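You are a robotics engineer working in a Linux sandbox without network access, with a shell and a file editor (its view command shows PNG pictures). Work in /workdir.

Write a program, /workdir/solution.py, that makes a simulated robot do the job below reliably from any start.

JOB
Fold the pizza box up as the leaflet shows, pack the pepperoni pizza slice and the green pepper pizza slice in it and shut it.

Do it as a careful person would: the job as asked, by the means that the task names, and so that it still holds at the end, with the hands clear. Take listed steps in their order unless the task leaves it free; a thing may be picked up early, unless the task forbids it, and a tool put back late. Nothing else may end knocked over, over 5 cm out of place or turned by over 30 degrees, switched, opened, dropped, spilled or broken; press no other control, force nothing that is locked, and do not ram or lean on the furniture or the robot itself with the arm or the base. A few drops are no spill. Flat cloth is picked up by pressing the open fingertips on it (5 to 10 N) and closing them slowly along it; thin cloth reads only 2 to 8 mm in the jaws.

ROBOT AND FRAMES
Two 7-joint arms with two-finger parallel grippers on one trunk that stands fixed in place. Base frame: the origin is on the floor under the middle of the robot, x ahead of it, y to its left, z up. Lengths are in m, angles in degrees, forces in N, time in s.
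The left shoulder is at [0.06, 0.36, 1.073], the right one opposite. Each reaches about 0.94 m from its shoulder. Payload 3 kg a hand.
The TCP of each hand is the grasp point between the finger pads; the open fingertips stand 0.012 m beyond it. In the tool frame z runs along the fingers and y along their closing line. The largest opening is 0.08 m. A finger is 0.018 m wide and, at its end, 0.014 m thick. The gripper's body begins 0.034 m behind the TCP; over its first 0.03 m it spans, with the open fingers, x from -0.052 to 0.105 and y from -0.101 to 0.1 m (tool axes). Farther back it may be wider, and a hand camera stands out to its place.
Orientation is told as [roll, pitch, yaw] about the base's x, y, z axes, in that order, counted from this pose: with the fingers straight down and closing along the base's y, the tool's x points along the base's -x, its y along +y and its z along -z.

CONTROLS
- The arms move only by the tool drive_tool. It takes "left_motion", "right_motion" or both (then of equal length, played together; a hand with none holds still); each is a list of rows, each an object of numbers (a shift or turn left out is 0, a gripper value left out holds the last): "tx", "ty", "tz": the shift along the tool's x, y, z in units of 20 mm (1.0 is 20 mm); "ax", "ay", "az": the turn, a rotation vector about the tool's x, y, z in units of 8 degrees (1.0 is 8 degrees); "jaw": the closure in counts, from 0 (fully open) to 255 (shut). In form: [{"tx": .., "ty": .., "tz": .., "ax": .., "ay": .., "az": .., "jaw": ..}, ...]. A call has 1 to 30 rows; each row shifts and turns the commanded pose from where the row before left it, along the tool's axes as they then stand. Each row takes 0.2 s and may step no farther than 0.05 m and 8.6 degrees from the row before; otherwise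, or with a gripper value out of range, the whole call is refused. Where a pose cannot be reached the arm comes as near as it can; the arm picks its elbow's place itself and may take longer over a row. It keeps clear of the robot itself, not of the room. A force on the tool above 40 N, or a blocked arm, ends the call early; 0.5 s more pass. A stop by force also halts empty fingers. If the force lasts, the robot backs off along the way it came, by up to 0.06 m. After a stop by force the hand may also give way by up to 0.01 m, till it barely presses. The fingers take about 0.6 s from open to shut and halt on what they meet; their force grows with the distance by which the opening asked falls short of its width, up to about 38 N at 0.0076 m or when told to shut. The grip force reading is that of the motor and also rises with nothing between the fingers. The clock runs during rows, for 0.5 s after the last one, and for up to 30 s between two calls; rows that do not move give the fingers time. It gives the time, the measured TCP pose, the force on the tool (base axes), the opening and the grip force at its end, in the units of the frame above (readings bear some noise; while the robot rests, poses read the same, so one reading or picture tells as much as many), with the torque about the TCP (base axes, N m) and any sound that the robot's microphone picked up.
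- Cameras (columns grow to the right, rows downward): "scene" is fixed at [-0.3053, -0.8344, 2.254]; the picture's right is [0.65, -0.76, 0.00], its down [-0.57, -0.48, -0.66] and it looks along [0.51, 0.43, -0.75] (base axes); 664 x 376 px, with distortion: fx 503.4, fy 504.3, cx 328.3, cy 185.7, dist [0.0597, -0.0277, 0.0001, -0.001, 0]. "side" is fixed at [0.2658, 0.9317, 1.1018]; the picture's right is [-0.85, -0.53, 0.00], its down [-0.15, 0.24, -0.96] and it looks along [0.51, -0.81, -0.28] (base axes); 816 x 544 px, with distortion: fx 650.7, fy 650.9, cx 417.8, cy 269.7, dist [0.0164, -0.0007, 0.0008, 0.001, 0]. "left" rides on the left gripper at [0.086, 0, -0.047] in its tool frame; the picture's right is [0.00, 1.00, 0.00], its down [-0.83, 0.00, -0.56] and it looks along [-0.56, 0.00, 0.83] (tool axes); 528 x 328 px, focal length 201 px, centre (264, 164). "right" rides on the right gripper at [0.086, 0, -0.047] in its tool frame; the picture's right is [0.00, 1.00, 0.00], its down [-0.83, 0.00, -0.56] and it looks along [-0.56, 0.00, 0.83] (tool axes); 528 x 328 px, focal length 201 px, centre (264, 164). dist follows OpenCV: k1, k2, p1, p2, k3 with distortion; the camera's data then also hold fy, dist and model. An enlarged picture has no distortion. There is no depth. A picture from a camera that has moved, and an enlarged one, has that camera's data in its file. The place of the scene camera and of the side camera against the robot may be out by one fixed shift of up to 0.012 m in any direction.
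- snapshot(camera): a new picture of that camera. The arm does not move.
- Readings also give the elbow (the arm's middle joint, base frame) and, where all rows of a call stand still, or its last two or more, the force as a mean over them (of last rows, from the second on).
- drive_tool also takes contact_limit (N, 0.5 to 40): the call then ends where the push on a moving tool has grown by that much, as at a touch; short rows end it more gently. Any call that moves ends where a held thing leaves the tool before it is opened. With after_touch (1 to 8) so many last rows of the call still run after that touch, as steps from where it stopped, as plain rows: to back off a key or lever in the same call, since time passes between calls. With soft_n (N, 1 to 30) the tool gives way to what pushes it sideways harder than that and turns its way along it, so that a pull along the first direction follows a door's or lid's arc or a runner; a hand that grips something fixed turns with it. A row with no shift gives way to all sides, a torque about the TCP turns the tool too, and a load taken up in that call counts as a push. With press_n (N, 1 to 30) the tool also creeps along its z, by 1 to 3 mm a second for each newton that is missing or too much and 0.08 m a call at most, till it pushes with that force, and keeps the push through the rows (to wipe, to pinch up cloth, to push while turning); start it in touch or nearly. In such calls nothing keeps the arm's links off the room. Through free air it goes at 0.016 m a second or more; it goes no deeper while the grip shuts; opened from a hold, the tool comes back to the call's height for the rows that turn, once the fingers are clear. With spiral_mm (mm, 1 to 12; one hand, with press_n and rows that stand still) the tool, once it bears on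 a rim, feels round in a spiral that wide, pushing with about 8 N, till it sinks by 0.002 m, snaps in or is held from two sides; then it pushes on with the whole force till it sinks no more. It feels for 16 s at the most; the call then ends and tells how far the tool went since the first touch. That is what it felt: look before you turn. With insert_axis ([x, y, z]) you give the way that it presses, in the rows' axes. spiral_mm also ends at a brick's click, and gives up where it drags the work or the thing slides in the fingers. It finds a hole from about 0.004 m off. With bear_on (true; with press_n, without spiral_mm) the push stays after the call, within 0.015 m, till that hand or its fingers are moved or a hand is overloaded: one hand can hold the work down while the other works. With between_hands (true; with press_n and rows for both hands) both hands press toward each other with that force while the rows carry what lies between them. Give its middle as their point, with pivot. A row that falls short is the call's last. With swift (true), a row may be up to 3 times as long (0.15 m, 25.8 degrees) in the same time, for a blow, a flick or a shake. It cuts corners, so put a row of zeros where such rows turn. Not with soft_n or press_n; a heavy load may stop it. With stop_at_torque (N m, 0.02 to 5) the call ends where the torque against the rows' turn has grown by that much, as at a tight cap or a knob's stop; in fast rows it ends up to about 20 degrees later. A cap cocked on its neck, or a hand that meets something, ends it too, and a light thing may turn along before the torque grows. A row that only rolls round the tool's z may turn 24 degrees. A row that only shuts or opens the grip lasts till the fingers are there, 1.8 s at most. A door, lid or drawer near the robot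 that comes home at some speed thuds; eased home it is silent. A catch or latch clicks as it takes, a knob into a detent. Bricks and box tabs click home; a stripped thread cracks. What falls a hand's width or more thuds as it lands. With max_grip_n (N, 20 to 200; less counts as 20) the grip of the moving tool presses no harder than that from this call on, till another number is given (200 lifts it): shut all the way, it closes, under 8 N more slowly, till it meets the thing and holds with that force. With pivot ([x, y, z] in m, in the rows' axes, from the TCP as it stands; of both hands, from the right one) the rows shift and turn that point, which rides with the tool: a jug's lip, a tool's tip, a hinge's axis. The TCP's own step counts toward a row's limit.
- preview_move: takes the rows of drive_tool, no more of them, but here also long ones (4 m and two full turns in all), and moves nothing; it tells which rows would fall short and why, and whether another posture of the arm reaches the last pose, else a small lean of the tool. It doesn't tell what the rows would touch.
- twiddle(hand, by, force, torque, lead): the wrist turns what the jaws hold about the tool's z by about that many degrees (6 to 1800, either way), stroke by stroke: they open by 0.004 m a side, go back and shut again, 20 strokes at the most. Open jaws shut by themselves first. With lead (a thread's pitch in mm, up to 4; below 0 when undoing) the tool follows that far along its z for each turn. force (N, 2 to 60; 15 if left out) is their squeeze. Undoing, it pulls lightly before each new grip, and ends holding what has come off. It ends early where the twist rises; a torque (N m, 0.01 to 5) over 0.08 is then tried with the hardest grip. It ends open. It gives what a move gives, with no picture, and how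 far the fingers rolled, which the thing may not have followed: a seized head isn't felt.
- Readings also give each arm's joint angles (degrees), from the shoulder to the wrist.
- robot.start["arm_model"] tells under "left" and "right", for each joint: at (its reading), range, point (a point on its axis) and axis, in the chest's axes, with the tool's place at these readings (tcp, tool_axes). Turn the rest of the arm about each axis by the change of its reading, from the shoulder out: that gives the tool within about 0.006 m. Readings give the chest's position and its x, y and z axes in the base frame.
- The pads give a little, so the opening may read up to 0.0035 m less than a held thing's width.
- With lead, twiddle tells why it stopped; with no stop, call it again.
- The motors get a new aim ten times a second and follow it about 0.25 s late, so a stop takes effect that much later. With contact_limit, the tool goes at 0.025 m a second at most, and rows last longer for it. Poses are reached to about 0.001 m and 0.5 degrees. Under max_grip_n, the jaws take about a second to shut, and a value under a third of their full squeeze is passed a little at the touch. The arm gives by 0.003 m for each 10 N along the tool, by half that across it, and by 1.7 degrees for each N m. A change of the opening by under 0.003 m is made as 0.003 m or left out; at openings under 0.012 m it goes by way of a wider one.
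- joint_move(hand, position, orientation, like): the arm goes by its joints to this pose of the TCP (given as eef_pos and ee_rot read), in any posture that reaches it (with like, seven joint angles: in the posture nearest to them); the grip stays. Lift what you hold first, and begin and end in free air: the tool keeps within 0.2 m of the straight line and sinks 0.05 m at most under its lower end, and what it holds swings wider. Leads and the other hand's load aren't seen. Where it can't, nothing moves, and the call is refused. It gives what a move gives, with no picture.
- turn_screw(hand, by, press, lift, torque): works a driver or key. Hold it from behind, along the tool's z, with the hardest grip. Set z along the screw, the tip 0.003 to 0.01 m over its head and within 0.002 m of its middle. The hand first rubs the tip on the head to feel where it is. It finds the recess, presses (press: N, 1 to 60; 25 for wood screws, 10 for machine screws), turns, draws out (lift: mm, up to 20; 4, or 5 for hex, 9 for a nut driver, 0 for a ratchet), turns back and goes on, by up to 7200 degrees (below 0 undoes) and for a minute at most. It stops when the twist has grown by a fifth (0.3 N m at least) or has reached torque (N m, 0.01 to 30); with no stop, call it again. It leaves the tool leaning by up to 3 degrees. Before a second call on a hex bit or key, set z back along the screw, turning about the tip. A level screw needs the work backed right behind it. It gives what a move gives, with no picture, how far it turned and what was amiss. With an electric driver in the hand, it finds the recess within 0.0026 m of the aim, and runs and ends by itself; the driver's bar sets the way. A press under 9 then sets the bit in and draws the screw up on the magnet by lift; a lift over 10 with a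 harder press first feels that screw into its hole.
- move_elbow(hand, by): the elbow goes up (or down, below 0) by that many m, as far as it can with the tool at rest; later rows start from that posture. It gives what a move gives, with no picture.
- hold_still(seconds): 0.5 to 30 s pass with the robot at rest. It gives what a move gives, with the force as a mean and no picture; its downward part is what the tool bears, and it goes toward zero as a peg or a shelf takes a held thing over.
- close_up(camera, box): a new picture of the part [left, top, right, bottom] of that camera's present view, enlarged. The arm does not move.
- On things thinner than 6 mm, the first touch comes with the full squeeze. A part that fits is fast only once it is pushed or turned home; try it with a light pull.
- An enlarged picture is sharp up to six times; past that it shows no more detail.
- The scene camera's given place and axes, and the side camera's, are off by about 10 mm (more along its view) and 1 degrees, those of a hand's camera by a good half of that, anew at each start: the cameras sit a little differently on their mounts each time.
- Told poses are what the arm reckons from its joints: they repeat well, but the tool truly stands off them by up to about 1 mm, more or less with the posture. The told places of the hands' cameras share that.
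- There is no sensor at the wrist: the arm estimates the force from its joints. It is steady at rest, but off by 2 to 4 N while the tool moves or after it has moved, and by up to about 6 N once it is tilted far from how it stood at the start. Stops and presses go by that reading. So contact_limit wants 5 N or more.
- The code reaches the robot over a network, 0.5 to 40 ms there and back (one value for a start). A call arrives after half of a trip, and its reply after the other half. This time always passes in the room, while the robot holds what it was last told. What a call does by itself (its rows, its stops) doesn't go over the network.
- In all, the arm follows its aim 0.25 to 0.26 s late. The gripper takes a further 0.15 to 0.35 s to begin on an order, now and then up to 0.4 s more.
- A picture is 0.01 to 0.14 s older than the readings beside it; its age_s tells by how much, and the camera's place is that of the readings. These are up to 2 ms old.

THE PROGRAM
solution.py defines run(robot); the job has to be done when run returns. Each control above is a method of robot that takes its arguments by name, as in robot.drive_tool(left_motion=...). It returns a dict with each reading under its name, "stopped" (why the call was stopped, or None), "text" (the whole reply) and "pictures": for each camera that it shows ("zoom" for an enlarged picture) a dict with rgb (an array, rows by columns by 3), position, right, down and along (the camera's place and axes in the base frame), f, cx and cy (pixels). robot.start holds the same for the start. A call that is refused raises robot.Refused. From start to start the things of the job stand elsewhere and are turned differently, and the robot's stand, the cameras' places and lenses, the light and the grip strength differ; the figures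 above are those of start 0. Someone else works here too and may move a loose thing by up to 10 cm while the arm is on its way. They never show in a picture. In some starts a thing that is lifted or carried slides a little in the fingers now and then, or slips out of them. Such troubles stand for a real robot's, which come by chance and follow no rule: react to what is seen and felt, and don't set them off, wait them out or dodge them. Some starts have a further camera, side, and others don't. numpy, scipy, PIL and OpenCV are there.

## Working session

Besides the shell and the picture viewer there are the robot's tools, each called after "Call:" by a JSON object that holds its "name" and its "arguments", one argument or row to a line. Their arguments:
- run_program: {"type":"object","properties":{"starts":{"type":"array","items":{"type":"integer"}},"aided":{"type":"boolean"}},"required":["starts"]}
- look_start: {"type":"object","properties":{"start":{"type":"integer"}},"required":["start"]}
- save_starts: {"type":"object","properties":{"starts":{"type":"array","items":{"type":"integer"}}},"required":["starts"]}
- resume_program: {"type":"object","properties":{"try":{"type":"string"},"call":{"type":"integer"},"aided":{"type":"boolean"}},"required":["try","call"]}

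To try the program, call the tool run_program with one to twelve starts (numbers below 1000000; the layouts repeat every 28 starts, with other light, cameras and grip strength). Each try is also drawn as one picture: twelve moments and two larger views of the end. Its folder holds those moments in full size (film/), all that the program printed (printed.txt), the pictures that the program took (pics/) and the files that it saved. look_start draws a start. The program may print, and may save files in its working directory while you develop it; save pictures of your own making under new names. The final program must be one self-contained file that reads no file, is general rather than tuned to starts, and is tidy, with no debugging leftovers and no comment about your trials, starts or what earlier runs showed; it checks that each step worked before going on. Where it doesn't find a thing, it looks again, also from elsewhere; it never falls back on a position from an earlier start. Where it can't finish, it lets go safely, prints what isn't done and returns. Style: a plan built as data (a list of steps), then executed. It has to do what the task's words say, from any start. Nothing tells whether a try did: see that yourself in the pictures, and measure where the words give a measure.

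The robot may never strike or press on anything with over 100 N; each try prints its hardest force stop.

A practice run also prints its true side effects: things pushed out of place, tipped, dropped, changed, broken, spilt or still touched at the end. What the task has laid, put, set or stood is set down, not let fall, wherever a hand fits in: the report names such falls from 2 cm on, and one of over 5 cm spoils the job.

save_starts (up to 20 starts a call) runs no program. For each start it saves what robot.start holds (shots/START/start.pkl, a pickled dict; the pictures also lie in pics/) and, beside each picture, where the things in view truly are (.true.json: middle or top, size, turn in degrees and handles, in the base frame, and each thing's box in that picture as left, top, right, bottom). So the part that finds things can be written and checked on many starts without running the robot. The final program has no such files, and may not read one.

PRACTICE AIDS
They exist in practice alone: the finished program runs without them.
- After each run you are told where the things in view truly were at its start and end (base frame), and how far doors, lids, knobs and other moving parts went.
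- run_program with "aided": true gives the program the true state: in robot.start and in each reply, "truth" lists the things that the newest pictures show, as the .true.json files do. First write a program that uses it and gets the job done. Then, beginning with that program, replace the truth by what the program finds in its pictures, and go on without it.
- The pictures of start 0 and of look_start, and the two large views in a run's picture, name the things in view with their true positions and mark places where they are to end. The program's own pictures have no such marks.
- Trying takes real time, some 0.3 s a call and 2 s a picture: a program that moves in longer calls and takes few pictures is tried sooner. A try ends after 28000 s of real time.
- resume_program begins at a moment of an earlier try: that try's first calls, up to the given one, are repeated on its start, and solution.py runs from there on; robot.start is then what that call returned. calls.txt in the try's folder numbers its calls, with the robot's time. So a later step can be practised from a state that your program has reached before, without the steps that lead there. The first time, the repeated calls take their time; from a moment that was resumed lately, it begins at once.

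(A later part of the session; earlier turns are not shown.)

```bash
cd /workdir && wc -l src/*.py && cat src/a_base.py
```

```text
  324 src/a_base.py
   42 src/b_box.py
  243 src/c_see.py
  224 src/d_cell.py
  162 src/e_place.py
  146 src/e_side.py
  179 src/f_tray.py
  196 src/g_lid.py
  160 src/h_pack.py
  113 src/i_plan.py
 1789 total
import copy
import re
from collections import Counter, namedtuple
from functools import partial

import cv2
import numpy as np
from scipy.optimize import least_squares
from scipy.spatial.transform import Rotation

# Lengths are in millimetres and angles in degrees, except in calls to the robot.
HANDS = ("left", "right")
U, V, Z = np.eye(3)
DOWN = np.diag([-1.0, 1.0, -1.0])
CRAMPED, STRETCHED = 240.0, 719.0
PATIENCE = 10


class Trouble(Exception):
    """A step could not be done."""


class Stopped(Trouble):
    """The robot ended a move early."""


def vec(*xyz):
    return np.array(xyz, float)


def turn(axis, angle):
    return cv2.Rodrigues(np.asarray(axis, float) * np.radians(angle))[0]


def cos(angle):
    return np.cos(np.radians(angle))


def sin(angle):
    return np.sin(np.radians(angle))


def wrap(angle):
    return (angle + 180.0) % 360.0 - 180.0


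class Pose:
    """A place and orientation of the TCP, and the opening of the jaws (None keeps it)."""

    def __init__(self, p, R, gap=None):
        self.p, self.R, self.gap = np.array(p, float), R, gap

    def shifted(self, by, gap=None):
        return Pose(self.p + by, self.R, self.gap if gap is None else gap)

    def back(self, by, gap=None):
        return self.shifted(-by * self.R[:, 2], gap)

    def towards(self, other, step, angle):
        """Poses in even steps along the straight way to another pose."""
        rv = Rotation.from_matrix(self.R.T @ other.R).as_rotvec()
        n = int(np.ceil(max(np.linalg.norm(other.p - self.p) / step, np.degrees(np.linalg.norm(rv)) / angle, 1)))
        return [Pose(self.p + (other.p - self.p) * k / n, self.R @ Rotation.from_rotvec(rv * k / n).as_matrix(), other.gap)
                for k in range(1, n + 1)]


class Arm:
    """Kinematics of one arm, used to choose postures with the elbow up and out."""

    def __init__(self, model, chest, chest_axes, outward):
        A = np.array(chest_axes, float).T
        self.at = np.array(model["at"], float)
        self.range = np.array(model["range"], float)
        self.points = 1000 * (np.array(model["point"]) @ A.T + chest)
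        self.axes = np.array(model["axis"]) @ A.T
        self.axes /= np.linalg.norm(self.axes, axis=1)[:, None]
        self.tcp = 1000 * (A @ model["tcp"] + chest)
        self.tool = Rotation.from_matrix(A @ np.array(model["tool_axes"]).T).as_matrix()
        self.outward = outward

    def forward(self, q):
        """The joints' points and axes, and the tool's place and orientation."""
        turns = Rotation.from_rotvec(self.axes * np.radians(q - self.at)[:, None]).as_matrix()
        R, t, points, axes = np.eye(3), np.zeros(3), [], []
        for step, point, axis in zip(turns, self.points, self.axes):
            points.append(R @ point + t)
            axes.append(R @ axis)
            R, t = R @ step, t + R @ (point - step @ point)
        return np.array(points), np.array(axes), R @ self.tcp + t, R @ self.tool

    def compliance(self, q):
        """How far the tool gives, in millimetres for each newton."""
        points, axes, p, R = self.forward(np.array(q, float))
        J = np.cross(axes, (p - points) / 1000).T
        return J @ np.diag([0.45, 0.45, 0.58, 0.58, 1.0, 1.0, 1.0]) @ J.T + 0.2 * np.eye(3) + 0.12 * np.outer(R[:, 2], R[:, 2])

    def span(self, p, along):
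        """How far the wrist is from the shoulder with the TCP at these places and the fingers in this direction."""
        wrist = p - 207 * along - self.points[1]
        lengthwise = (wrist * along).sum(axis=-1)
        return np.hypot(np.linalg.norm(wrist - lengthwise[..., None] * along, axis=-1) - 88, lengthwise)

    def spare(self, p, along):
        """How much farther the arm could stretch."""
        return STRETCHED - self.span(p, along)

    def posture(self, pose, swivel=15.0, near=None, margin=4.0):
        """Joint angles for a pose (next to given ones, if any), and by how much they miss it."""
        def misfit(q):
            points, _, p, R = self.forward(q)
            reach, upper = points[4] - points[0], points[3] - points[0]
            side = np.cross(Z, reach) * self.outward
            side /= np.linalg.norm(side)
            up = np.cross(reach, side) * self.outward / np.linalg.norm(reach)
            swing = np.degrees(np.arctan2(upper @ side, upper @ up))
            twist = np.degrees(Rotation.from_matrix(R @ pose.R.T).as_rotvec())
            return np.r_[p - pose.p, 2 * twist, 0.02 * (swing - swivel), 0.002 * q[[0, 2, 4]]]

        low, high = self.range[:, 0] + margin, self.range[:, 1] - margin
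        best = None
        for guess in [vec(0, 15, 0, 110, 0, 55, roll) for roll in (-45, -150, 60)] if near is None else [near]:
            fit = least_squares(misfit, np.clip(guess, low + 0.1, high - 0.1), bounds=(low, high), x_scale=30.0, max_nfev=60)
            if best is None or fit.cost < best.cost:
                best = fit
            if best.cost < 0.1:
                break
        return best.x, np.linalg.norm(best.fun[:6])


class Rig:
    """The two arms: keeps what they were told and what they last read."""

    def __init__(self, robot):
        self.robot = robot
        self.read = robot.start
        chest, axes = np.array(self.read["chest position"]), self.read["chest axes"]
        self.arms = {h: Arm(self.read["arm_model"][h], chest, axes, 1 if h == "left" else -1) for h in HANDS}
        self.aim = {h: self.pose(h) for h in HANDS}
        self.clicks, self.patience = 0, PATIENCE

    def call(self, name, **args):
        reply = getattr(self.robot, name)(**args)
        self.clicks += sum(line.count("click") for line in reply["text"].splitlines() if "heard" in line)
        if "left_eef_pos" in reply:
            self.read = reply
        return reply

    def pose(self, hand):
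        R = Rotation.from_euler("xyz", self.read[hand + "_ee_rot"], degrees=True).as_matrix() @ DOWN
        return Pose(1000 * np.array(self.read[hand + "_eef_pos"]), R)

    def force(self, hand):
        return np.array(self.read[hand + "_wrist_force"], float)

    def squeeze(self, hand):
        return self.read[hand + "_grip_force"]

    def gap(self, hand):
        return 1000 * self.read[hand + "_grip_width"]

    def give(self, hand, push):
        """How far beyond a thing the aim has to lie for the tool to push it with this force."""
        return self.arms[hand].compliance(self.read[hand + "_joint angles"]) @ push

    def rows(self, hand, poses):
        last, rows = self.aim[hand], []
        for pose in poses:
            shift = last.R.T @ (pose.p - last.p) / 20
            twist = np.degrees(Rotation.from_matrix(last.R.T @ pose.R).as_rotvec()) / 8
            row = {k: round(float(x), 5) for k, x in zip(("tx", "ty", "tz", "ax", "ay", "az"), (*shift, *twist))}
            if pose.gap is not None:
                row["jaw"] = float(np.clip(255 * (1 - pose.gap / 80), 0, 255))
            rows.append(row)
            last = pose
        return rows

    def line(self, hand, poses, step=40.0, angle=8.0):
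        """The rows' poses from the hand's present aim through the given poses."""
        out = [self.aim[hand]]
        for pose in poses:
            out += out[-1].towards(pose, step, angle)
        return out[1:]

    def play(self, paths, carrying=False):
        """Plays one path of poses for each given hand. Card that springs out of the jaws ends it only if it is being carried."""
        n = max(map(len, paths.values()))
        paths = {h: path + [path[-1]] * (n - len(path)) for h, path in paths.items()}
        parts = {h: path[:30] for h, path in paths.items()}
        reply = self.call("drive_tool", **{h + "_motion": self.rows(h, part) for h, part in parts.items()})
        self.aim.update({h: part[-1] for h, part in parts.items()})
        if "held thing" in (reply["stopped"] or "") and self.patience > 0 and not carrying:
            row = min(int(re.search(r"row (\d+)", reply["stopped"]).group(1)), n - 1)
            rest = {h: paths[h][row:] if h in paths else [self.aim[h].shifted(0)] for h in HANDS}
            self.aim, self.patience = {h: self.pose(h) for h in HANDS}, self.patience - 1
            self.play({h: self.line(h, path[:1], 10, 4) for h, path in rest.items()})
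            return self.play({h: rest[h] for h in paths})
        self.confirm(reply, paths)
        if n > 30:
            self.play({h: path[30:] for h, path in paths.items()}, carrying)

    def confirm(self, reply, hands):
        if reply["stopped"]:
            self.aim = {h: self.pose(h) for h in HANDS}
            raise Stopped(reply["stopped"])
        if "out of reach" in reply["text"]:
            self.aim.update({h: self.pose(h) for h in hands})
            raise Trouble("a pose was out of reach")

    def move(self, hand, *poses, step=40.0, angle=8.0, carrying=False):
        self.play({hand: self.line(hand, poses, step, angle)}, carrying)

    def shift(self, hand, by, gap=None, step=40.0):
        self.move(hand, self.aim[hand].shifted(by, gap), step=step)

    def jaws(self, hand, gap, rows=3):
        self.play({hand: [self.aim[hand].shifted(0, gap)] * rows})

    def wait(self, seconds):
        self.call("hold_still", seconds=seconds)

    def postures(self, hand, poses, swivel=15.0, margin=4.0):
        """Joint angles for poses that follow each other, with the elbow up and out, and the worst miss."""
        best = ([], np.inf)
        for order in (-1, 1):
            angles, misses = [None], []
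            for pose in poses[::order]:
                q, miss = self.arms[hand].posture(pose, swivel, angles[-1], margin)
                angles.append(q)
                misses.append(miss)
            best = min(best, (angles[1:][::order], max(misses)), key=lambda each: each[1])
            if best[1] < 1:
                break
        return best

    def swing(self, hand, pose, q):
        """Goes by the joints to a pose in a given posture."""
        angles = Rotation.from_matrix(pose.R @ DOWN).as_euler("xyz", degrees=True)
        reply = self.call("joint_move", hand=hand, position=(pose.p / 1000).tolist(), orientation=angles.tolist(), like=q.tolist())
        self.aim[hand] = Pose(pose.p, pose.R)
        self.confirm(reply, [hand])

    def settle(self, hand, pose):
        """Moves the aim so that the hand's reading comes to a pose. Gives the pose's correction as a function."""
        now, aim = self.pose(hand), self.aim[hand]
        offset, twist = aim.p - now.p, aim.R @ now.R.T

        def corrected(other):
            return Pose(other.p + offset, twist @ other.R, other.gap)

        self.move(hand, corrected(pose), step=3.0)
        return corrected

    def touch(self, hand, pose):
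        """Lowers the hand onto what it should meet at a pose. Gives how much higher it met it."""
        self.move(hand, pose.shifted(10 * Z), step=20)
        self.play({hand: self.line(hand, [pose.shifted(2 * Z)], 4) + pose.shifted(2 * Z).towards(pose.shifted(self.give(hand, -6 * Z) - Z), 1.2, 8)})
        return self.pose(hand).p[2] - pose.p[2]


class Frame:
    """A set of axes u, v, z. On the box, u runs across it, v toward its lid and z up from the table."""

    def __init__(self, origin, axes):
        self.origin = np.array(origin, float)
        self.axes = axes if np.ndim(axes) else turn(Z, axes)
        self.yaw = np.degrees(np.arctan2(self.axes[1, 0], self.axes[0, 0]))

    def point(self, *at):
        return self.origin + self.axes @ vec(*at)

    def way(self, *along):
        return self.axes @ vec(*along)

    def local(self, p):
        return (np.asarray(p) - self.origin) @ self.axes

    def turned(self, about, axis, angle):
        """These axes, turned about a line through one of their points."""
        R = turn(axis, angle)
        return Frame(self.point(*(about - R @ about)), self.axes @ R)

    def pose(self, at, R, spot=(0, 0, 12), gap=None):
        """The pose that brings a spot of the tool to a point, with the orientation R in these axes."""
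        return Pose(self.point(*(vec(*at) - R @ vec(*spot))), self.axes @ R, gap)


def tool(along, camera):
    """The orientation with the fingers along one direction and the camera toward another."""
    z = vec(*along) / np.linalg.norm(along)
    y = np.cross(z, camera)
    y /= np.linalg.norm(y)
    return np.c_[np.cross(y, z), y, z]


def grip(yaw, *leans):
    """Fingers down, turned about z and then leant about further axes. At yaw 0 the jaws close along v."""
    R = turn(Z, yaw) @ DOWN
    for axis, angle in leans:
        R = turn(axis, angle) @ R
    return R


def lowest(R, gap):
    """The middle of the fingertips' lowest corner, edge or face, in tool axes."""
    corners = np.array([(x, y, 12) for x in (-9, 9) for y in (-gap / 2 - 14, gap / 2 + 14)], float)
    height = corners @ R[2]
    return corners[height < height.min() + 0.05].mean(axis=0)


def between(keys, step):
    """Rows of numbers from key to key, changing by no more than a step."""
    keys = np.array(keys, float)
    return [a + (b - a) * k for a, b in zip(keys, keys[1:]) for k in np.linspace(0, 1, int(np.max(np.abs(b - a) / step)) + 2)[1:]]


def stepped(make, keys):
    """A path through keys along which the opening changes in steps that the jaws can follow."""
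    path = []
    for a, b in zip(np.array(keys, float), np.array(keys[1:], float)):
        first, last = make(*a), make(*b)
        n = max(1, round(abs(first.gap - last.gap) / 4), int(np.linalg.norm(first.p - last.p) / 12))
        for k in range(1, n + 1):
            path += [make(*(a + (b - a) * (k - lag) / n)).shifted(0, make(*(a + (b - a) * k / n)).gap) for lag in (0.7, 0.3, 0)]
    return path
```

```bash
cd /workdir && cat src/h_pack.py src/i_plan.py
```

```text
PLACES = (45.0, -31.0)
OVER_WALL, SUNK = 63.0, 3.0


class Clasp:
    """The right hand's light hold on a slice, by its long sides. A slice is soft and sinks slowly in such a hold, so it is carried briskly."""

    hand = "right"

    def __init__(self, yaw, along=0.0, lean=0.0, tilt=0.0):
        self.yaw, self.along, self.lean, self.tilt = yaw, along, lean, tilt
        self.name, self.rest = None, None

    def pose(self, where, up=0.0, gap=None):
        """The jaws across a slice, their lowest corner a little above what it lies on."""
        R = grip(self.yaw, (U, self.lean), (V, self.tilt))
        drop = (R @ (vec(0, 0, 12) - lowest(R, 66)))[2]
        return where.pose((0, self.along, drop + up + 2 - SLICE), R, gap=gap)

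    def spare(self, cell, where):
        pose = self.pose(where)
        return cell.rig.arms[self.hand].spare(pose.p, pose.R[:, 2])

    def felt(self, cell):
        return cell.rig.squeeze(self.hand) > 0.45

    def take(self, cell, name, then):
        """Comes down over a slice and closes in small steps, till the jaws just bear on it."""
        rig, seen = cell.rig, cell.slices[name]
        cell.travel(self.hand, self.pose(seen, 70, 70), [self.pose(seen), self.pose(then)])
        where, score = spot_slice(cell, name, seen.origin, 20)
        if score < MATCH or np.linalg.norm((where.origin - seen.origin)[:2]) > 12 or abs(wrap(where.yaw - seen.yaw)) > 10:
            raise Trouble("the %s slice has been moved" % name)
        rig.move(self.hand, self.pose(where, 25), step=20)
        rig.move(self.hand, self.pose(where, 4), step=6)
        rig.move(self.hand, rig.settle(self.hand, self.pose(where, 3))(self.pose(where)), step=2)
        cell.hold, self.name, self.rest = self, name, where
        for gap in (62, 58, 54.7, 51.3, 48):
            if gap > 50 or not self.felt(cell):
                rig.jaws(self.hand, gap, 4)
        note(cell, self.hand, "clasp")
        return where

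    def draw(self, cell, goal):
        """Draws the slice along what it lies on."""
        cell.rig.move(self.hand, self.pose(self.rest, 2), self.pose(goal, 2), step=10)
        self.rest = goal

    def carry(self, cell, goal):
        """Takes the slice up, over the box's walls and down to a little above a goal, in one move."""
        aim = cell.rig.aim[self.hand]
        off, up, over = aim.shifted(8 * Z), *(self.pose(each, TABLE + OVER_WALL + SLICE - each.origin[2]) for each in (self.rest, goal))
        path = aim.towards(off, 4, 8) + off.towards(up, 18, 8) + up.towards(over, 35, 8) + [over] + over.towards(self.pose(goal, 18), 16, 8)
        cell.rig.play({self.hand: path})
        self.rest = goal
        note(cell, self.hand, "carried")

    def set_down(self, cell):
        """Lowers the slice to where it may rest. Empty jaws stay above it, as it may have slipped out and lie there."""
        rig, low, cell.hold = cell.rig, self.pose(self.rest, SUNK), None
        cell.slices[self.name] = self.rest
        height = rig.aim[self.hand].p[2] - low.p[2]
        if height > 20:
            rig.move(self.hand, low.shifted(height * Z), low.shifted(15 * Z), step=25)
        if height > 0 and self.felt(cell):
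            rig.move(self.hand, low, step=5)

    def release(self, cell):
        self.set_down(cell)
        note(cell, self.hand, "down")
        cell.rig.jaws(self.hand, 60, 4)
        cell.rig.shift(self.hand, 65 * Z, step=20)


def spot_slice(cell, name, around, radius):
    """A slice near a point in a new picture, and how well it matches. It lies on the board, on the table or in the box."""
    shot = cell.view(cell.shoot(Clasp.hand))
    found, score = max((find_slice(shot, name, vec(*around[:2], TABLE + level + SLICE), radius) for level in (BOARD, 0)), key=lambda each: each[1])
    if np.abs(cell.box.local(found.origin)[:2]).max() < 90:
        found, score = find_slice(shot, name, vec(*found.origin[:2], TABLE + CARD + SLICE), 12)
    print("SLICE", name, found.origin, found.yaw, "%.2f" % score, slicerr(cell, name, found))
    return found, score


def sight_slice(cell, name):
    """Looks at a slice from nearby. If it is not there, looks round there, along the way to the box and in the box, from several sides."""
    hand, last = Clasp.hand, cell.slices[name].origin

    def look(spot, height, radius, swing=0):
        yaw = np.degrees(np.arctan2(*(spot - cell.rig.arms[hand].points[1])[1::-1]))
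        cell.travel(hand, cell.within(hand, Pose((*spot[:2], TABLE + height), grip(yaw + swing), 80)))
        found, score = spot_slice(cell, name, spot, radius)
        return found if score > MATCH else None

    searches = [(last, 260, 200), ((last + cell.box.origin) / 2, 290, 400, 35), (cell.box.origin, 240, 200), (last, 300, 450, -35)]
    found = look(last, 155, 60)
    while found is None and searches:
        rough = look(*searches.pop(0))
        found = rough and look(rough.origin, 155, 40)
    if found is None:
        raise Trouble("the %s slice is not to be seen" % name)
    cell.slices[name] = found
    return found


def fetch_slice(cell, name):
    """Takes a far slice by its near end with a leaning hand, and draws it along the board to where the hand can stand over it."""
    where, shoulder = cell.slices[name], cell.rig.arms[Clasp.hand].points[1]
    near = np.sign(where.local(shoulder)[1])
    clasps = [Clasp(90 * near, along * near, -lean * near, tilt) for along in (25, 45) for lean in range(10, 36, 5) for tilt in (-6, 0, 6)]
    clasp = min(clasps, key=lambda each: lack(each.spare(cell, where), 25, 5) + abs(each.lean) / 20 + abs(each.tilt) / 3 + abs(each.along) / 50)
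    vacated = next(iter(cell.packed.values()), where).origin
    toward = (shoulder - where.origin) * (1, 1, 0)
    for share in np.linspace(0, 1, 11):
        goal = Frame(where.origin + share * (vacated - where.origin) * (1, 1, 0) + 22 * toward / np.linalg.norm(toward), where.yaw)
        if Clasp(90).spare(cell, goal) > 30:
            break
    print("FETCH", clasp.__dict__, clasp.spare(cell, where), goal.origin, Clasp(90).spare(cell, goal))
    clasp.take(cell, name, goal)
    clasp.draw(cell, goal)
    clasp.release(cell)


def slice_place(box, v, yaw=90):
    """Where a slice is to lie in the box, turned so that a clasp's jaws close along the box."""
    return Frame(box.point(0, v, CARD + SLICE + 0.7), box.yaw - yaw)


def pack_strokes(cell):
    return [(Clasp.hand, [Clasp(90).pose(slice_place(LOCAL, v))]) for v in PLACES[len(cell.packed):]]


def pack_slice(cell):
    """Lays the nearer of the slices that are left into the box, and sees that it lies there."""
    hand, v = Clasp.hand, PLACES[len(cell.packed)]
    name = max((each for each in SLICES if each not in cell.packed), key=lambda each: Clasp(90).spare(cell, cell.slices[each]))
    cell.aside(other(hand))
    for _ in range(3):
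        where = sight_slice(cell, name)
        if Clasp(90).spare(cell, where) > 5:
            break
        fetch_slice(cell, name)
    clasp = Clasp(min((-90, 90), key=lambda yaw: abs(wrap(where.yaw + yaw - 40))))
    goal = slice_place(cell.box, v, clasp.yaw)
    where = clasp.take(cell, name, goal)
    clasp.carry(cell, goal)
    clasp.release(cell)
    cell.rig.move(hand, clasp.pose(slice_place(cell.box, 10, clasp.yaw), 135, 80), step=20)
    cell.look(hand)
    found, score = spot_slice(cell, name, cell.box.origin, 70)
    cell.slices[name] = found if score > MATCH else where
    off = np.abs([*cell.box.local(found.origin)[:2] - (0, v), wrap(2 * (found.yaw - goal.yaw)) / 2])
    print("PLACED", off)
    if score < MATCH or (off > (24, 18, 14)).any():
        raise Trouble("the %s slice does not lie in its place in the box" % name)
    cell.packed[name] = where
    if len(cell.packed) == len(SLICES):
        cell.room.low = BOARD


# A step: what it does, the test of its being done, the hands' strokes on the box and a place of the box that suits them,
# and the shapes in which a failed attempt may leave the box.
Step = namedtuple("Step", "words action done strokes handy shapes", defaults=(None, None, ()))
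GOES = 8
ACROSS, ASLANT, FACING = (630, 100, 2), (620, 150, 20), (640, 100, 85)


def sides_up(count):
    return lambda cell: sum(cell.angle(SIDES[s] + " side") >= UPRIGHT for s in SIDES) >= count or "right" in cell.calibrated


def folded(least, *names):
    return lambda cell: cell.angle(*names) >= least


def lid_raised(cell):
    return cell.angle(*LID) >= 24 or cell.angle("left wing") >= 35


def lid_shut(cell):
    return cell.angle(*LID) >= SHUT and cell.angle("flap") >= 70


def ears_step(words, e):
    return Step(words, partial(fold_ears, e=e), lambda cell: min(map(cell.angle, ears(e))) > 60, partial(ear_strokes, e=e), ACROSS, ear_shapes(e))


def rim_step(name, pinch, handy):
    return Step("bend the lid's " + name, partial(bend_rim, name=name, pinch=pinch), folded(35, name),
                partial(rim_strokes, name=name, pinch=pinch), handy, [{name: angle} for angle in (0, 30, 60)])


SIDE_SHAPES = [{SIDES[s] + " side": angle} for s in SIDES for angle in (15, 40, 80)]
PLAN = [
    Step("find the box and the slices", lambda cell: cell.survey(), lambda cell: cell.room is not None),
    Step("gauge the left camera", lambda cell: cell.calibrate("left"), lambda cell: "left" in cell.calibrated),
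    Step("fold up one side", fold_side, sides_up(1), shapes=SIDE_SHAPES),
    Step("fold up the other side", fold_side, sides_up(2), side_strokes, ACROSS, SIDE_SHAPES),
    Step("gauge the right camera", lambda cell: cell.calibrate("right"), lambda cell: "right" in cell.calibrated),
    ears_step("fold in the back ears", 1),
    ears_step("fold in the front ears", -1),
    Step("roll the front wall over the ears and lock it", roll_front, folded(78, "front wall"), front_strokes, ACROSS, FRONT_SHAPES),
    Step("raise the back wall and the lid", raise_lid, lid_raised, lid_strokes, ACROSS, [swung(angle) for angle in (0, 20, 40)]),
    rim_step("flap", NEAR_PINCH, ASLANT),
    rim_step("right wing", NEAR_PINCH, FACING),
    rim_step("left wing", FAR_PINCH, FACING),
    Step("pack one slice", pack_slice, lambda cell: len(cell.packed) > 0, pack_strokes, FACING),
    Step("pack the other slice", pack_slice, lambda cell: len(cell.packed) > 1, pack_strokes, FACING),
    Step("swing the lid over with its wings inside", tuck_wings, folded(135, *LID), tuck_strokes, FACING, LID_SHAPES),
    Step("shut the lid with its flap inside", shut_lid, lid_shut, shapes=LID_SHAPES),
]


def retreat(cell):
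    """Backs both hands away from the work; one that holds something goes last, and sets it down first."""
    rig = cell.rig

    def set_down(hand):
        if cell.hold and cell.hold.hand == hand:
            cell.hold.set_down(cell)

    def let_go(hand):
        if rig.aim[hand].p[2] < TABLE + 280:
            now, gap = rig.pose(hand), rig.gap(hand)
            rig.move(hand, now.back(2), step=3)
            rig.play({hand: [now.back(2 + k, min(gap + 25, 80) if gap > 0.8 else 0) for k in range(1, 6)]})
            rig.move(hand, now.back(50), step=10)

    def rise(hand):
        rig.shift(hand, Z * max(0, TABLE + 300 - rig.aim[hand].p[2]), step=25)

    for hand in sorted(HANDS, key=lambda each: cell.hold is not None and cell.hold.hand == each):
        for action in (set_down, let_go, rise, cell.park):
            try:
                rig.patience = PATIENCE
                action(hand)
            except (Trouble, rig.robot.Refused) as trouble:
                print("While backing off: %s." % trouble)


def execute(cell, plan):
    """Does the first step that is not done, till none is left or one has taken too many goes. Gives the steps left."""
    goes, failed = Counter(), None
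    while True:
        left = [step for step in plan if step is failed or not step.done(cell)]
        if not left or goes[left[0].words] >= GOES:
            return left
        step, cell.rig.patience = left[0], PATIENCE
        goes[step.words] += 1
        begin(cell, step)
        try:
            if failed:
                cell.relocate(failed.shapes)
                failed = None
                continue
            if step.strokes and cell.angle(*LID) < 70:
                later = [each.strokes(cell) for each in left[1:] if each.handy == step.handy]
                arrange(cell, step.strokes(cell), later, step.handy, 7 + 2 * goes[step.words])
            if not step.done(cell):
                step.action(cell)
        except (Trouble, ValueError, cell.rig.robot.Refused) as trouble:
            print("Could not %s: %s." % (step.words, trouble))
            failed = failed or (step if cell.room else None)
            retreat(cell)


def run(robot):
    cell = Cell(robot)
    left = execute(cell, PLAN)
    retreat(cell)
    print("Not done: %s." % "; ".join(step.words for step in left) if left else "The box is folded, packed and shut.")
```

```bash
cd /workdir && cat src/d_cell.py src/e_place.py
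```

```text
LOCAL = Frame((0, 0, 0), 0.0)
SLICES = ("green pepper", "pepperoni")
LID = ("back wall", "lid")
MATCH = 0.45
PARK = {"left": Pose((400, 500, 1100), DOWN, 80), "right": Pose((400, -500, 1100), DOWN, 80)}
SURVEY = {"left": Pose((520, 280, 1130), grip(0, (V, 18)), 80), "right": Pose((520, -220, 1130), grip(0, (V, 18)), 80)}

# Corners of the gripper's body, its camera and the wrist, in tool axes.
HULL = np.array([(x, y, z) for xs, ys, zs in (((-31, 31), (-103, 0, 103), (-34, -108)), ((108,), (-17, 17), (-48, -81)), ((-53,), (0,), (-43,)),
                                              ((-55, 55), (0,), (-200, -270)), ((0,), (-55, 55), (-200, -270)))
                 for x in xs for y in ys for z in zs], float)


def hull(pose):
    half = (80 if pose.gap is None else pose.gap) / 2 + 14
    return pose.p + np.vstack([(0, -half, 12), (0, half, 12), HULL]) @ pose.R.T


def outline(box, folds, spacing=40.0):
    """Points along the edges of all panels."""
    return np.vstack([place(frame, np.vstack([[(*p, 0) for p in PANELS[name][3]], *rim(PANELS[name][3], spacing)[0]]))
                      for name, frame in panels(box, folds).items()])


class Cell:
    """The robot with what it knows of the table: where the box lies, how far it is folded, and where there is room."""

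    def __init__(self, robot):
        self.rig = Rig(robot)
        self.mounts = {hand: np.zeros(6) for hand in HANDS}
        self.calibrated = set()
        self.box, self.folds, self.room, self.slices, self.packed = None, {}, None, {}, {}
        self.hold = None

    def shoot(self, hand):
        picture = self.rig.call("snapshot", camera=hand)["pictures"][hand]
        shot = Shot(hand, picture, self.rig.pose(hand).p)
        if self.room:
            shot.bare = np.uint8(self.room.bare(self.view(shot)))
        return shot

    def view(self, shot):
        return shot.corrected(self.mounts[shot.hand])

    def top(self, shape={}):
        """The height of the box's highest edge."""
        return TABLE + 30 if self.box is None else max(outline(self.box, {**self.folds, **shape})[:, 2].max(), TABLE + 30)

    def aloft(self, hand, pose, level):
        """A pose above a given one, over a level and far enough from the shoulder and from tall things for the hand to turn."""
        pose = pose.shifted(Z * max(0, level - hull(pose)[:, 2].min()))
        pose = pose.shifted(U * max(0, CRAMPED + 50 - self.rig.arms[hand].span(pose.p, pose.R[:, 2])))
        return pose.shifted(-U * np.clip(125 - self.room.clearance(pose.p), 0, 90)) if self.room else pose

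    def travel(self, hand, pose, then=(), swivel=15.0):
        """Goes over everything on the table to a pose, in a posture that can go on to further poses."""
        rig, level = self.rig, self.top() + 25
        for extra in (0, 40, 90, 150):
            start, end = (self.aloft(hand, each, level + extra) for each in (rig.aim[hand], pose))
            first = rig.arms[hand].posture(start, near=np.array(rig.read[hand + "_joint angles"], float))[0]
            angles, miss = rig.postures(hand, [end, pose, *then], swivel)
            way = [hull(Pose(*rig.arms[hand].forward(first + (angles[0] - first) * k)[2:])) for k in np.linspace(0, 1, 12)]
            if np.min(way, axis=(0, 1))[2] > level - 12:
                break
        if miss > 3:
            raise Trouble("a pose was out of reach")
        if np.linalg.norm(start.p - rig.aim[hand].p) > 1:
            rig.move(hand, rig.aim[hand].shifted(Z * (start.p - rig.aim[hand].p)), start)
        try:
            rig.swing(hand, end, angles[0])
        except rig.robot.Refused:
            rig.move(hand, end)
        if np.linalg.norm(end.p - pose.p) > 1 or pose.gap is not None and abs(pose.gap - rig.gap(hand)) > 3:
            rig.move(hand, pose.shifted(Z * (end.p - pose.p)), pose, step=25)

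    def park(self, hand):
        if np.linalg.norm(self.rig.pose(hand).p - PARK[hand].p) > 30:
            self.travel(hand, PARK[hand])

    def aside(self, hand):
        """Makes sure that a hand is out of the other's way."""
        if np.linalg.norm((self.rig.pose(hand).p - self.box.origin)[:2]) < 330:
            self.park(hand)

    def overviews(self):
        """Pictures of the whole table by both hands, from one pair of places after another."""
        for shift in ((0, 0, 0), (60, -110, 0), (-40, 130, 30)):
            for hand in HANDS[::1 if shift[1] > 0 else -1]:
                self.travel(hand, SURVEY[hand].shifted(vec(*shift)))
            yield [self.view(self.shoot(hand)) for hand in HANDS]

    def survey(self):
        """Finds the box, the slices and the free room, from as many places as it takes."""
        shots = []
        for pair in self.overviews():
            shots += pair
            self.box = self.find_box(pair)
            for name in SLICES:
                found, score = max((find_slice(shot, name, vec(720, -100, TABLE + BOARD + SLICE), 420) for shot in pair), key=lambda each: each[1])
                if score > MATCH:
                    self.slices[name] = found
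            if len(shots) > 2 and self.box is not None and len(self.slices) == len(SLICES):
                self.room = Room(shots, self.box, self.slices.values())
                return
        raise Trouble("the box or a slice is not to be seen")

    def relocate(self, shapes):
        """Measures the box anew, and searches the table for it if it is not where it was."""
        overviews = self.overviews()
        while True:
            try:
                return self.inspect("left", None, shapes)
            except Trouble:
                pair = next(overviews, None)
                if pair is None:
                    raise
                self.box = self.find_box(pair) or self.box

    def find_box(self, shots):
        """The box wherever it lies, or None."""
        best = (40, None)
        for half in (0, 180):
            guess = search_box(shots, self.folds, np.arange(450, 950, 16), np.arange(-400, 650, 16), half + np.arange(-90, 90, 6))
            for shot in shots:
                box, _, _, fits = fit_box([shot], np.zeros(6), guess, self.folds, calibrate=True, reaches=(14, 6, 3))
                good, wrong = sum(fits.values())
                best = max(best, (good - 5 * wrong, box), key=lambda each: each[0])
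        return best[1]

    def calibrate(self, hand):
        """Finds how a hand's camera sits on its mount, from pictures of the box taken while the hand turns on the spot."""
        if self.calibrated:
            self.overlook(other(hand), 1)
        self.park(other(hand))
        spot = vec(*self.box.point(0, 30, 0)[:2], self.top() + 170)
        shoulder = self.rig.arms[hand].points[1] * (1, 1, 0) + spot * Z
        while self.rig.arms[hand].spare(spot, -Z) < 40 or self.room.clearance(spot) < 125:
            spot += 0.02 * (shoulder - spot)
        yaws = (-190, -80, 30) if hand == "left" else (170, 60, -50)
        poses = [Pose(spot, grip(yaw), 80) for yaw in yaws]
        self.travel(hand, poses[0], poses[1:])
        shots = [self.shoot(hand)]
        for pose in poses[1:]:
            self.rig.move(hand, pose, angle=20)
            shots.append(self.shoot(hand))
        for y in (-170, 170):
            pose = Pose(vec(min(spot[0], 540), spot[1] + y, spot[2] + 30), grip(0), 80)
            if self.rig.arms[hand].spare(pose.p, -Z) > 20:
                self.rig.move(hand, pose)
                shots.append(self.shoot(hand))
        loose = slack(self.folds)
        for guess, unsure in ((lambda: self.box, (2, 0.2) if self.calibrated else (60, 20)), (lambda: self.find_box(shots) or self.box, (60, 20))):
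            box, folds, mount, fits = fit_box(shots, np.zeros(6), guess(), self.folds, loose, True, (16, 8, 4, 2), unsure)
            if trusty(fits, 200):
                self.box, self.folds, self.mounts[hand] = box, folds, mount
                self.calibrated.add(hand)
                return
        raise Trouble("the %s camera does not make out the box" % hand)

    def look(self, hand, loose=None, shapes=()):
        """Measures the box and its loose folds with a hand's camera. Of other shapes that it may have, one is taken if it fits clearly better."""
        shot, known, near = self.shoot(hand), self.box, np.arange(-120, 121, 8.0)

        def fit(shape, far, reaches=(12, 6, 3, 2)):
            folds, guess = {**self.folds, **shape}, known
            if far:
                guess = search_box([self.view(shot)], folds, known.origin[0] + near, known.origin[1] + near, known.yaw + np.arange(-40, 41, 4))
            free = {**slack(folds), **(loose or {}), **dict.fromkeys(shape, 12.0)}
            box, folds, _, fits = fit_box([shot], self.mounts[hand], guess, folds, free, False, reaches, (60, 20) if far else (4, 1.5))
            doubt = 8 + sum((folds[name] - angle) ** 2 for name, angle in shape.items()) / 50 if shape else 0
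            return sum(fits.values()) @ (1, -2) - doubt, box, folds, fits

        for far in (False, True):
            tries = [fit({}, far, (4, 3, 2))] + [fit(shape, far) for shape in ({}, *shapes)]
            _, box, folds, self.fits = max(tries, key=lambda each: each[0])
            if len(tries) > 2: print("MERIT", np.array([each[0] for each in tries]).round())
            if trusty(self.fits, 30):
                self.box, self.folds = box, folds
                return
        raise Trouble("the box is not where it was")

    def overlook(self, hand, e, loose=None, shapes=()):
        """Looks down on the box from over its front (e = -1) or back (e = 1) end, where its place shows best."""
        self.travel(hand, self.box.pose((0, 60 * e, 150), grip(-90 * e), gap=80))
        self.look(hand, loose, shapes)

    def inspect(self, hand, loose=None, shapes=()):
        """Looks at the box from above its side, where the lid's angle shows best."""
        s = 1 if hand == "left" else -1
        self.aside(other(hand))
        eye = self.box.pose((s * 110, 40, max(240, *(self.top(shape) - TABLE + 30 for shape in ({}, *shapes)))), grip(90 + 90 * s), gap=80)
        self.travel(hand, self.within(hand, eye))
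        self.look(hand, loose, shapes)

    def within(self, hand, pose):
        """A pose as near to a given one as the hand's reach and the tall things let it be."""
        arm = self.rig.arms[hand]
        for _ in range(40):
            if arm.spare(pose.p, pose.R[:, 2]) > 30 and self.room.clearance(hull(pose)).min() > 15:
                break
            pose = pose.shifted(0.012 * (arm.points[1] - pose.p) * (1, 1, 0))
        return pose

    def angle(self, *names):
        return sum(self.folds.get(name, 0.0) for name in names)


def slack(folds):
    """The folds that shift a little by themselves: a raised lid, and raised sides and their open ears till the front wall holds them."""
    angle = Counter(folds)
    sides = [name for name in PANELS if name.endswith("side") and angle[name] > 10 and angle["front wall"] < 78]
    ears = [name for name in PANELS if PANELS[name][0] in sides and angle[PANELS[name][0]] > 60 and angle[name] < 10]
    return {**dict.fromkeys(sides + [name for name in LID if angle["back wall"] > 10], 2.0), **dict.fromkeys(ears, 4.0)}


def other(hand):
    return HANDS[1 - HANDS.index(hand)]


def trusty(fits, least):
    good, wrong = sum(fits.values())
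    return good >= least and wrong <= 0.15 * good


SIDES = {-1: "left", 1: "right"}
UPRIGHT = 74.0


class Pinch:
    """A hold on a standing side by its faces."""

    def __init__(self, hand, s, v, yaw, lean):
        self.hand, self.s, self.v, self.yaw, self.lean, self.angle = hand, s, v, yaw, lean, 90.0

    def pose(self, box, gap=None):
        at = (self.s * (91.5 + 26 * cos(self.angle)), self.v, 1.5 + 26 * sin(self.angle))
        return box.pose(at, grip(self.yaw, (U, self.lean), (V, self.s * (90 - self.angle))), gap=gap)

    def stroke(self):
        return self.hand, [self.pose(LOCAL)]

    def eye(self, cell):
        """A place over the tray's middle, from which neither side is seen edge on."""
        return cell.within(self.hand, cell.box.pose((0, self.v, 150), grip(self.yaw), gap=40))

    def look(self, cell, loose=None, shapes=()):
        cell.rig.move(self.hand, self.eye(cell))
        cell.look(self.hand, loose, shapes)

    def take(self, cell, then=()):
        rig = cell.rig
        cell.travel(self.hand, self.eye(cell), [self.pose(box) for box in (cell.box, *then)])
        cell.look(self.hand)
        self.angle = min(cell.angle(SIDES[self.s] + " side"), 90)
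        above = self.pose(cell.box).shifted(60 * Z)
        rig.play({self.hand: rig.line(self.hand, [above], 30) + [above] + above.towards(self.pose(cell.box), 12, 8)})
        rig.jaws(self.hand, 0, 6)
        cell.hold = self
        self.check(cell)

    def check(self, cell):
        if not 0.8 < cell.rig.gap(self.hand) < 6:
            raise Trouble("the jaws do not hold the %s side" % SIDES[self.s])

    def press(self, cell, force):
        cell.rig.move(self.hand, self.pose(cell.box).shifted(cell.rig.give(self.hand, -force * Z)), step=2)

    def carry(self, cell, boxes):
        for k in range(0, len(boxes), 8):
            cell.rig.move(self.hand, *(self.pose(box).shifted(0.5 * Z) for box in boxes[k:k + 8]), step=12, angle=4, carrying=True)
            cell.box = boxes[k:k + 8][-1]
            self.check(cell)

    def set_down(self, cell):
        rig, cell.hold = cell.rig, None
        aim, low = rig.aim[self.hand], self.pose(cell.box)
        if np.linalg.norm((aim.p - low.p)[:2]) > 25:
            low = aim.shifted(Z * (low.p - aim.p))
        if rig.gap(self.hand) > 0.8:
            rig.move(self.hand, low, step=3, angle=3)

    def release(self, cell):
        self.set_down(cell)
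        cell.rig.jaws(self.hand, 30, 4)
        cell.rig.shift(self.hand, 90 * Z, step=20)


def lie(box):
    return vec(*box.origin[:2], box.yaw)


def laid(points, places):
    """Points given in the box's axes, for each of the places (x, y, yaw) where the box may lie."""
    (x, y, yaw), (u, v, z) = places.T[..., None], np.transpose(points)
    return np.dstack([x + cos(yaw) * u - sin(yaw) * v, y + sin(yaw) * u + cos(yaw) * v, TABLE + z + 0 * x])


def lack(margin, wanted, scale):
    return (np.maximum(wanted - margin, 0) / scale) ** 2


def box_strain(cell, places):
    """How badly each place suits the box: it should be clear of other things and lie on the table."""
    shape = outline(LOCAL, cell.folds)
    points = laid(shape, places)
    borne = (shape[:, 2] < 10) & (np.abs(shape[:, 1]) < 150)
    return lack(cell.room.clearance(points).min(axis=1), 25, 7) + lack(points[:, borne, 0].min(axis=1) - cell.room.edge, 20, 10)


def hand_strain(cell, places, strokes):
    """How badly each place suits the hands' strokes on the box: they should be within reach and clear of other things."""
    spans, corners = [], []
    for hand, poses in strokes:
        for pose in poses:
            ends = laid([pose.p, pose.p + pose.R[:, 2]], places)
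            spans.append(cell.rig.arms[hand].span(ends[:, 0], ends[:, 1] - ends[:, 0]))
            corners.append(hull(pose))
    reach = lack(STRETCHED - np.max(spans, axis=0), 35, 8) + lack(np.min(spans, axis=0), CRAMPED, 12)
    return reach + lack(cell.room.clearance(laid(np.vstack(corners), places)).min(axis=1), 25, 7)


def feasible(cell, place, strokes, margin):
    """Whether the arms can make the strokes on the box at a place, with their joints a margin short of their stops."""
    box = Frame((*place[:2], TABLE), place[2])
    return all(cell.rig.postures(hand, [box.pose(pose.p, pose.R, (0, 0, 0)) for pose in poses], margin=margin)[1] < 1 for hand, poses in strokes)


def best_place(cell, strokes, later, handy, margin):
    """The place near a handy one that best suits the box, the strokes and also later ones; None if the box lies about as well."""
    def cost(places):
        off = (places - handy) / (100, 100, 12)
        return box_strain(cell, places) + hand_strain(cell, places, strokes) + (off ** 2).sum(axis=1)

    here = lie(cell.box)
    here[2] = handy[2] + wrap(here[2] - handy[2])
    best = vec(*handy)
    for step in (vec(30, 30, 7), vec(10, 10, 2.5)):
        places = best + step * (np.indices((13, 13, 9)).reshape(3, -1).T - (6, 6, 4))
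        places = places[np.argsort(cost(places) + sum(np.minimum(hand_strain(cell, places, each), 4) for each in later))]
        least, best = next(((least, place) for least in (margin + 3, 10, 6) for place in places[:40] if feasible(cell, place, strokes, least)), (6, best))
    return None if np.diff(cost(np.array([best, here])))[0] < 3.5 and feasible(cell, here, strokes, min(margin, least - 1.5)) else best


def best_slide(cell, goal):
    """A pinch and the places along a way to a goal: straight, or turning at a spot that has room for it."""
    here, routes = lie(cell.box), []
    turns = wrap(goal[2] - here[2]) + vec(-360, 0, 360)
    for yaw in here[2] + turns[np.abs(turns) < 230]:
        end = vec(*goal[:2], yaw)
        routes.append([here, (2 * here + end) / 3, (here + 2 * end) / 3, end])
        routes += [[here, (x, y, here[2]), (x, y, yaw), end] for x in range(480, 700, 30) for y in range(40, 400, 40)]
    routes = np.array(routes)
    shares = np.linspace(0, 3, 37)
    ways = np.einsum("rkc,ks->rsc", routes, [np.interp(shares, range(4), unit) for unit in np.eye(4)])
    lengths = np.linalg.norm(np.diff(routes * (1, 1, 3), axis=1), axis=2).sum(axis=1)
    costs = box_strain(cell, ways.reshape(-1, 3)).reshape(len(ways), -1).mean(axis=1) + lengths / 400
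    v = 50 if cell.angle("back wall") < 15 else -20
    choices = []
    for pinch in [Pinch(hand, s, v, yaw, 0) for hand in cell.calibrated for s in SIDES for yaw in (-90, 90) if cell.angle(SIDES[s] + " side") > 60]:
        strain = hand_strain(cell, ways.reshape(-1, 3), [pinch.stroke()]).reshape(len(ways), -1)
        total = costs + strain.mean(axis=1) + 0.2 * strain.max(axis=1) + 0.1 * pinch.s
        choices += [(total[k], pinch, ways[k]) for k in np.argsort(total)[:3]]
    for _, pinch, way in sorted(choices, key=lambda each: each[0]):
        boxes = [Frame((x, y, TABLE), yaw) for x, y, yaw in way]
        if cell.rig.postures(pinch.hand, [pinch.pose(box) for box in boxes[::3]])[1] < 1:
            return pinch, boxes
    raise Trouble("no hand can slide the box to where it is needed")


def arrange(cell, strokes, later, handy, margin):
    """Slides the box by a standing side to where the hands can work on it, if it does not lie there."""
    goal = best_place(cell, strokes, later, handy, margin)
    if goal is None:
        return
    pinch, boxes = best_slide(cell, goal)
    print("SLIDE", lie(cell.box), "->", lie(boxes[12]), lie(boxes[24]), goal, pinch.hand, pinch.s, pinch.yaw)
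    cell.park(other(pinch.hand))
    pinch.take(cell, boxes[3::3])
    if np.linalg.norm(cell.box.origin - boxes[0].origin) > 10:
        pinch.release(cell)
        raise Trouble("the box has been moved")
    pinch.carry(cell, boxes[1:])
    pinch.release(cell)
    pinch.look(cell)
```

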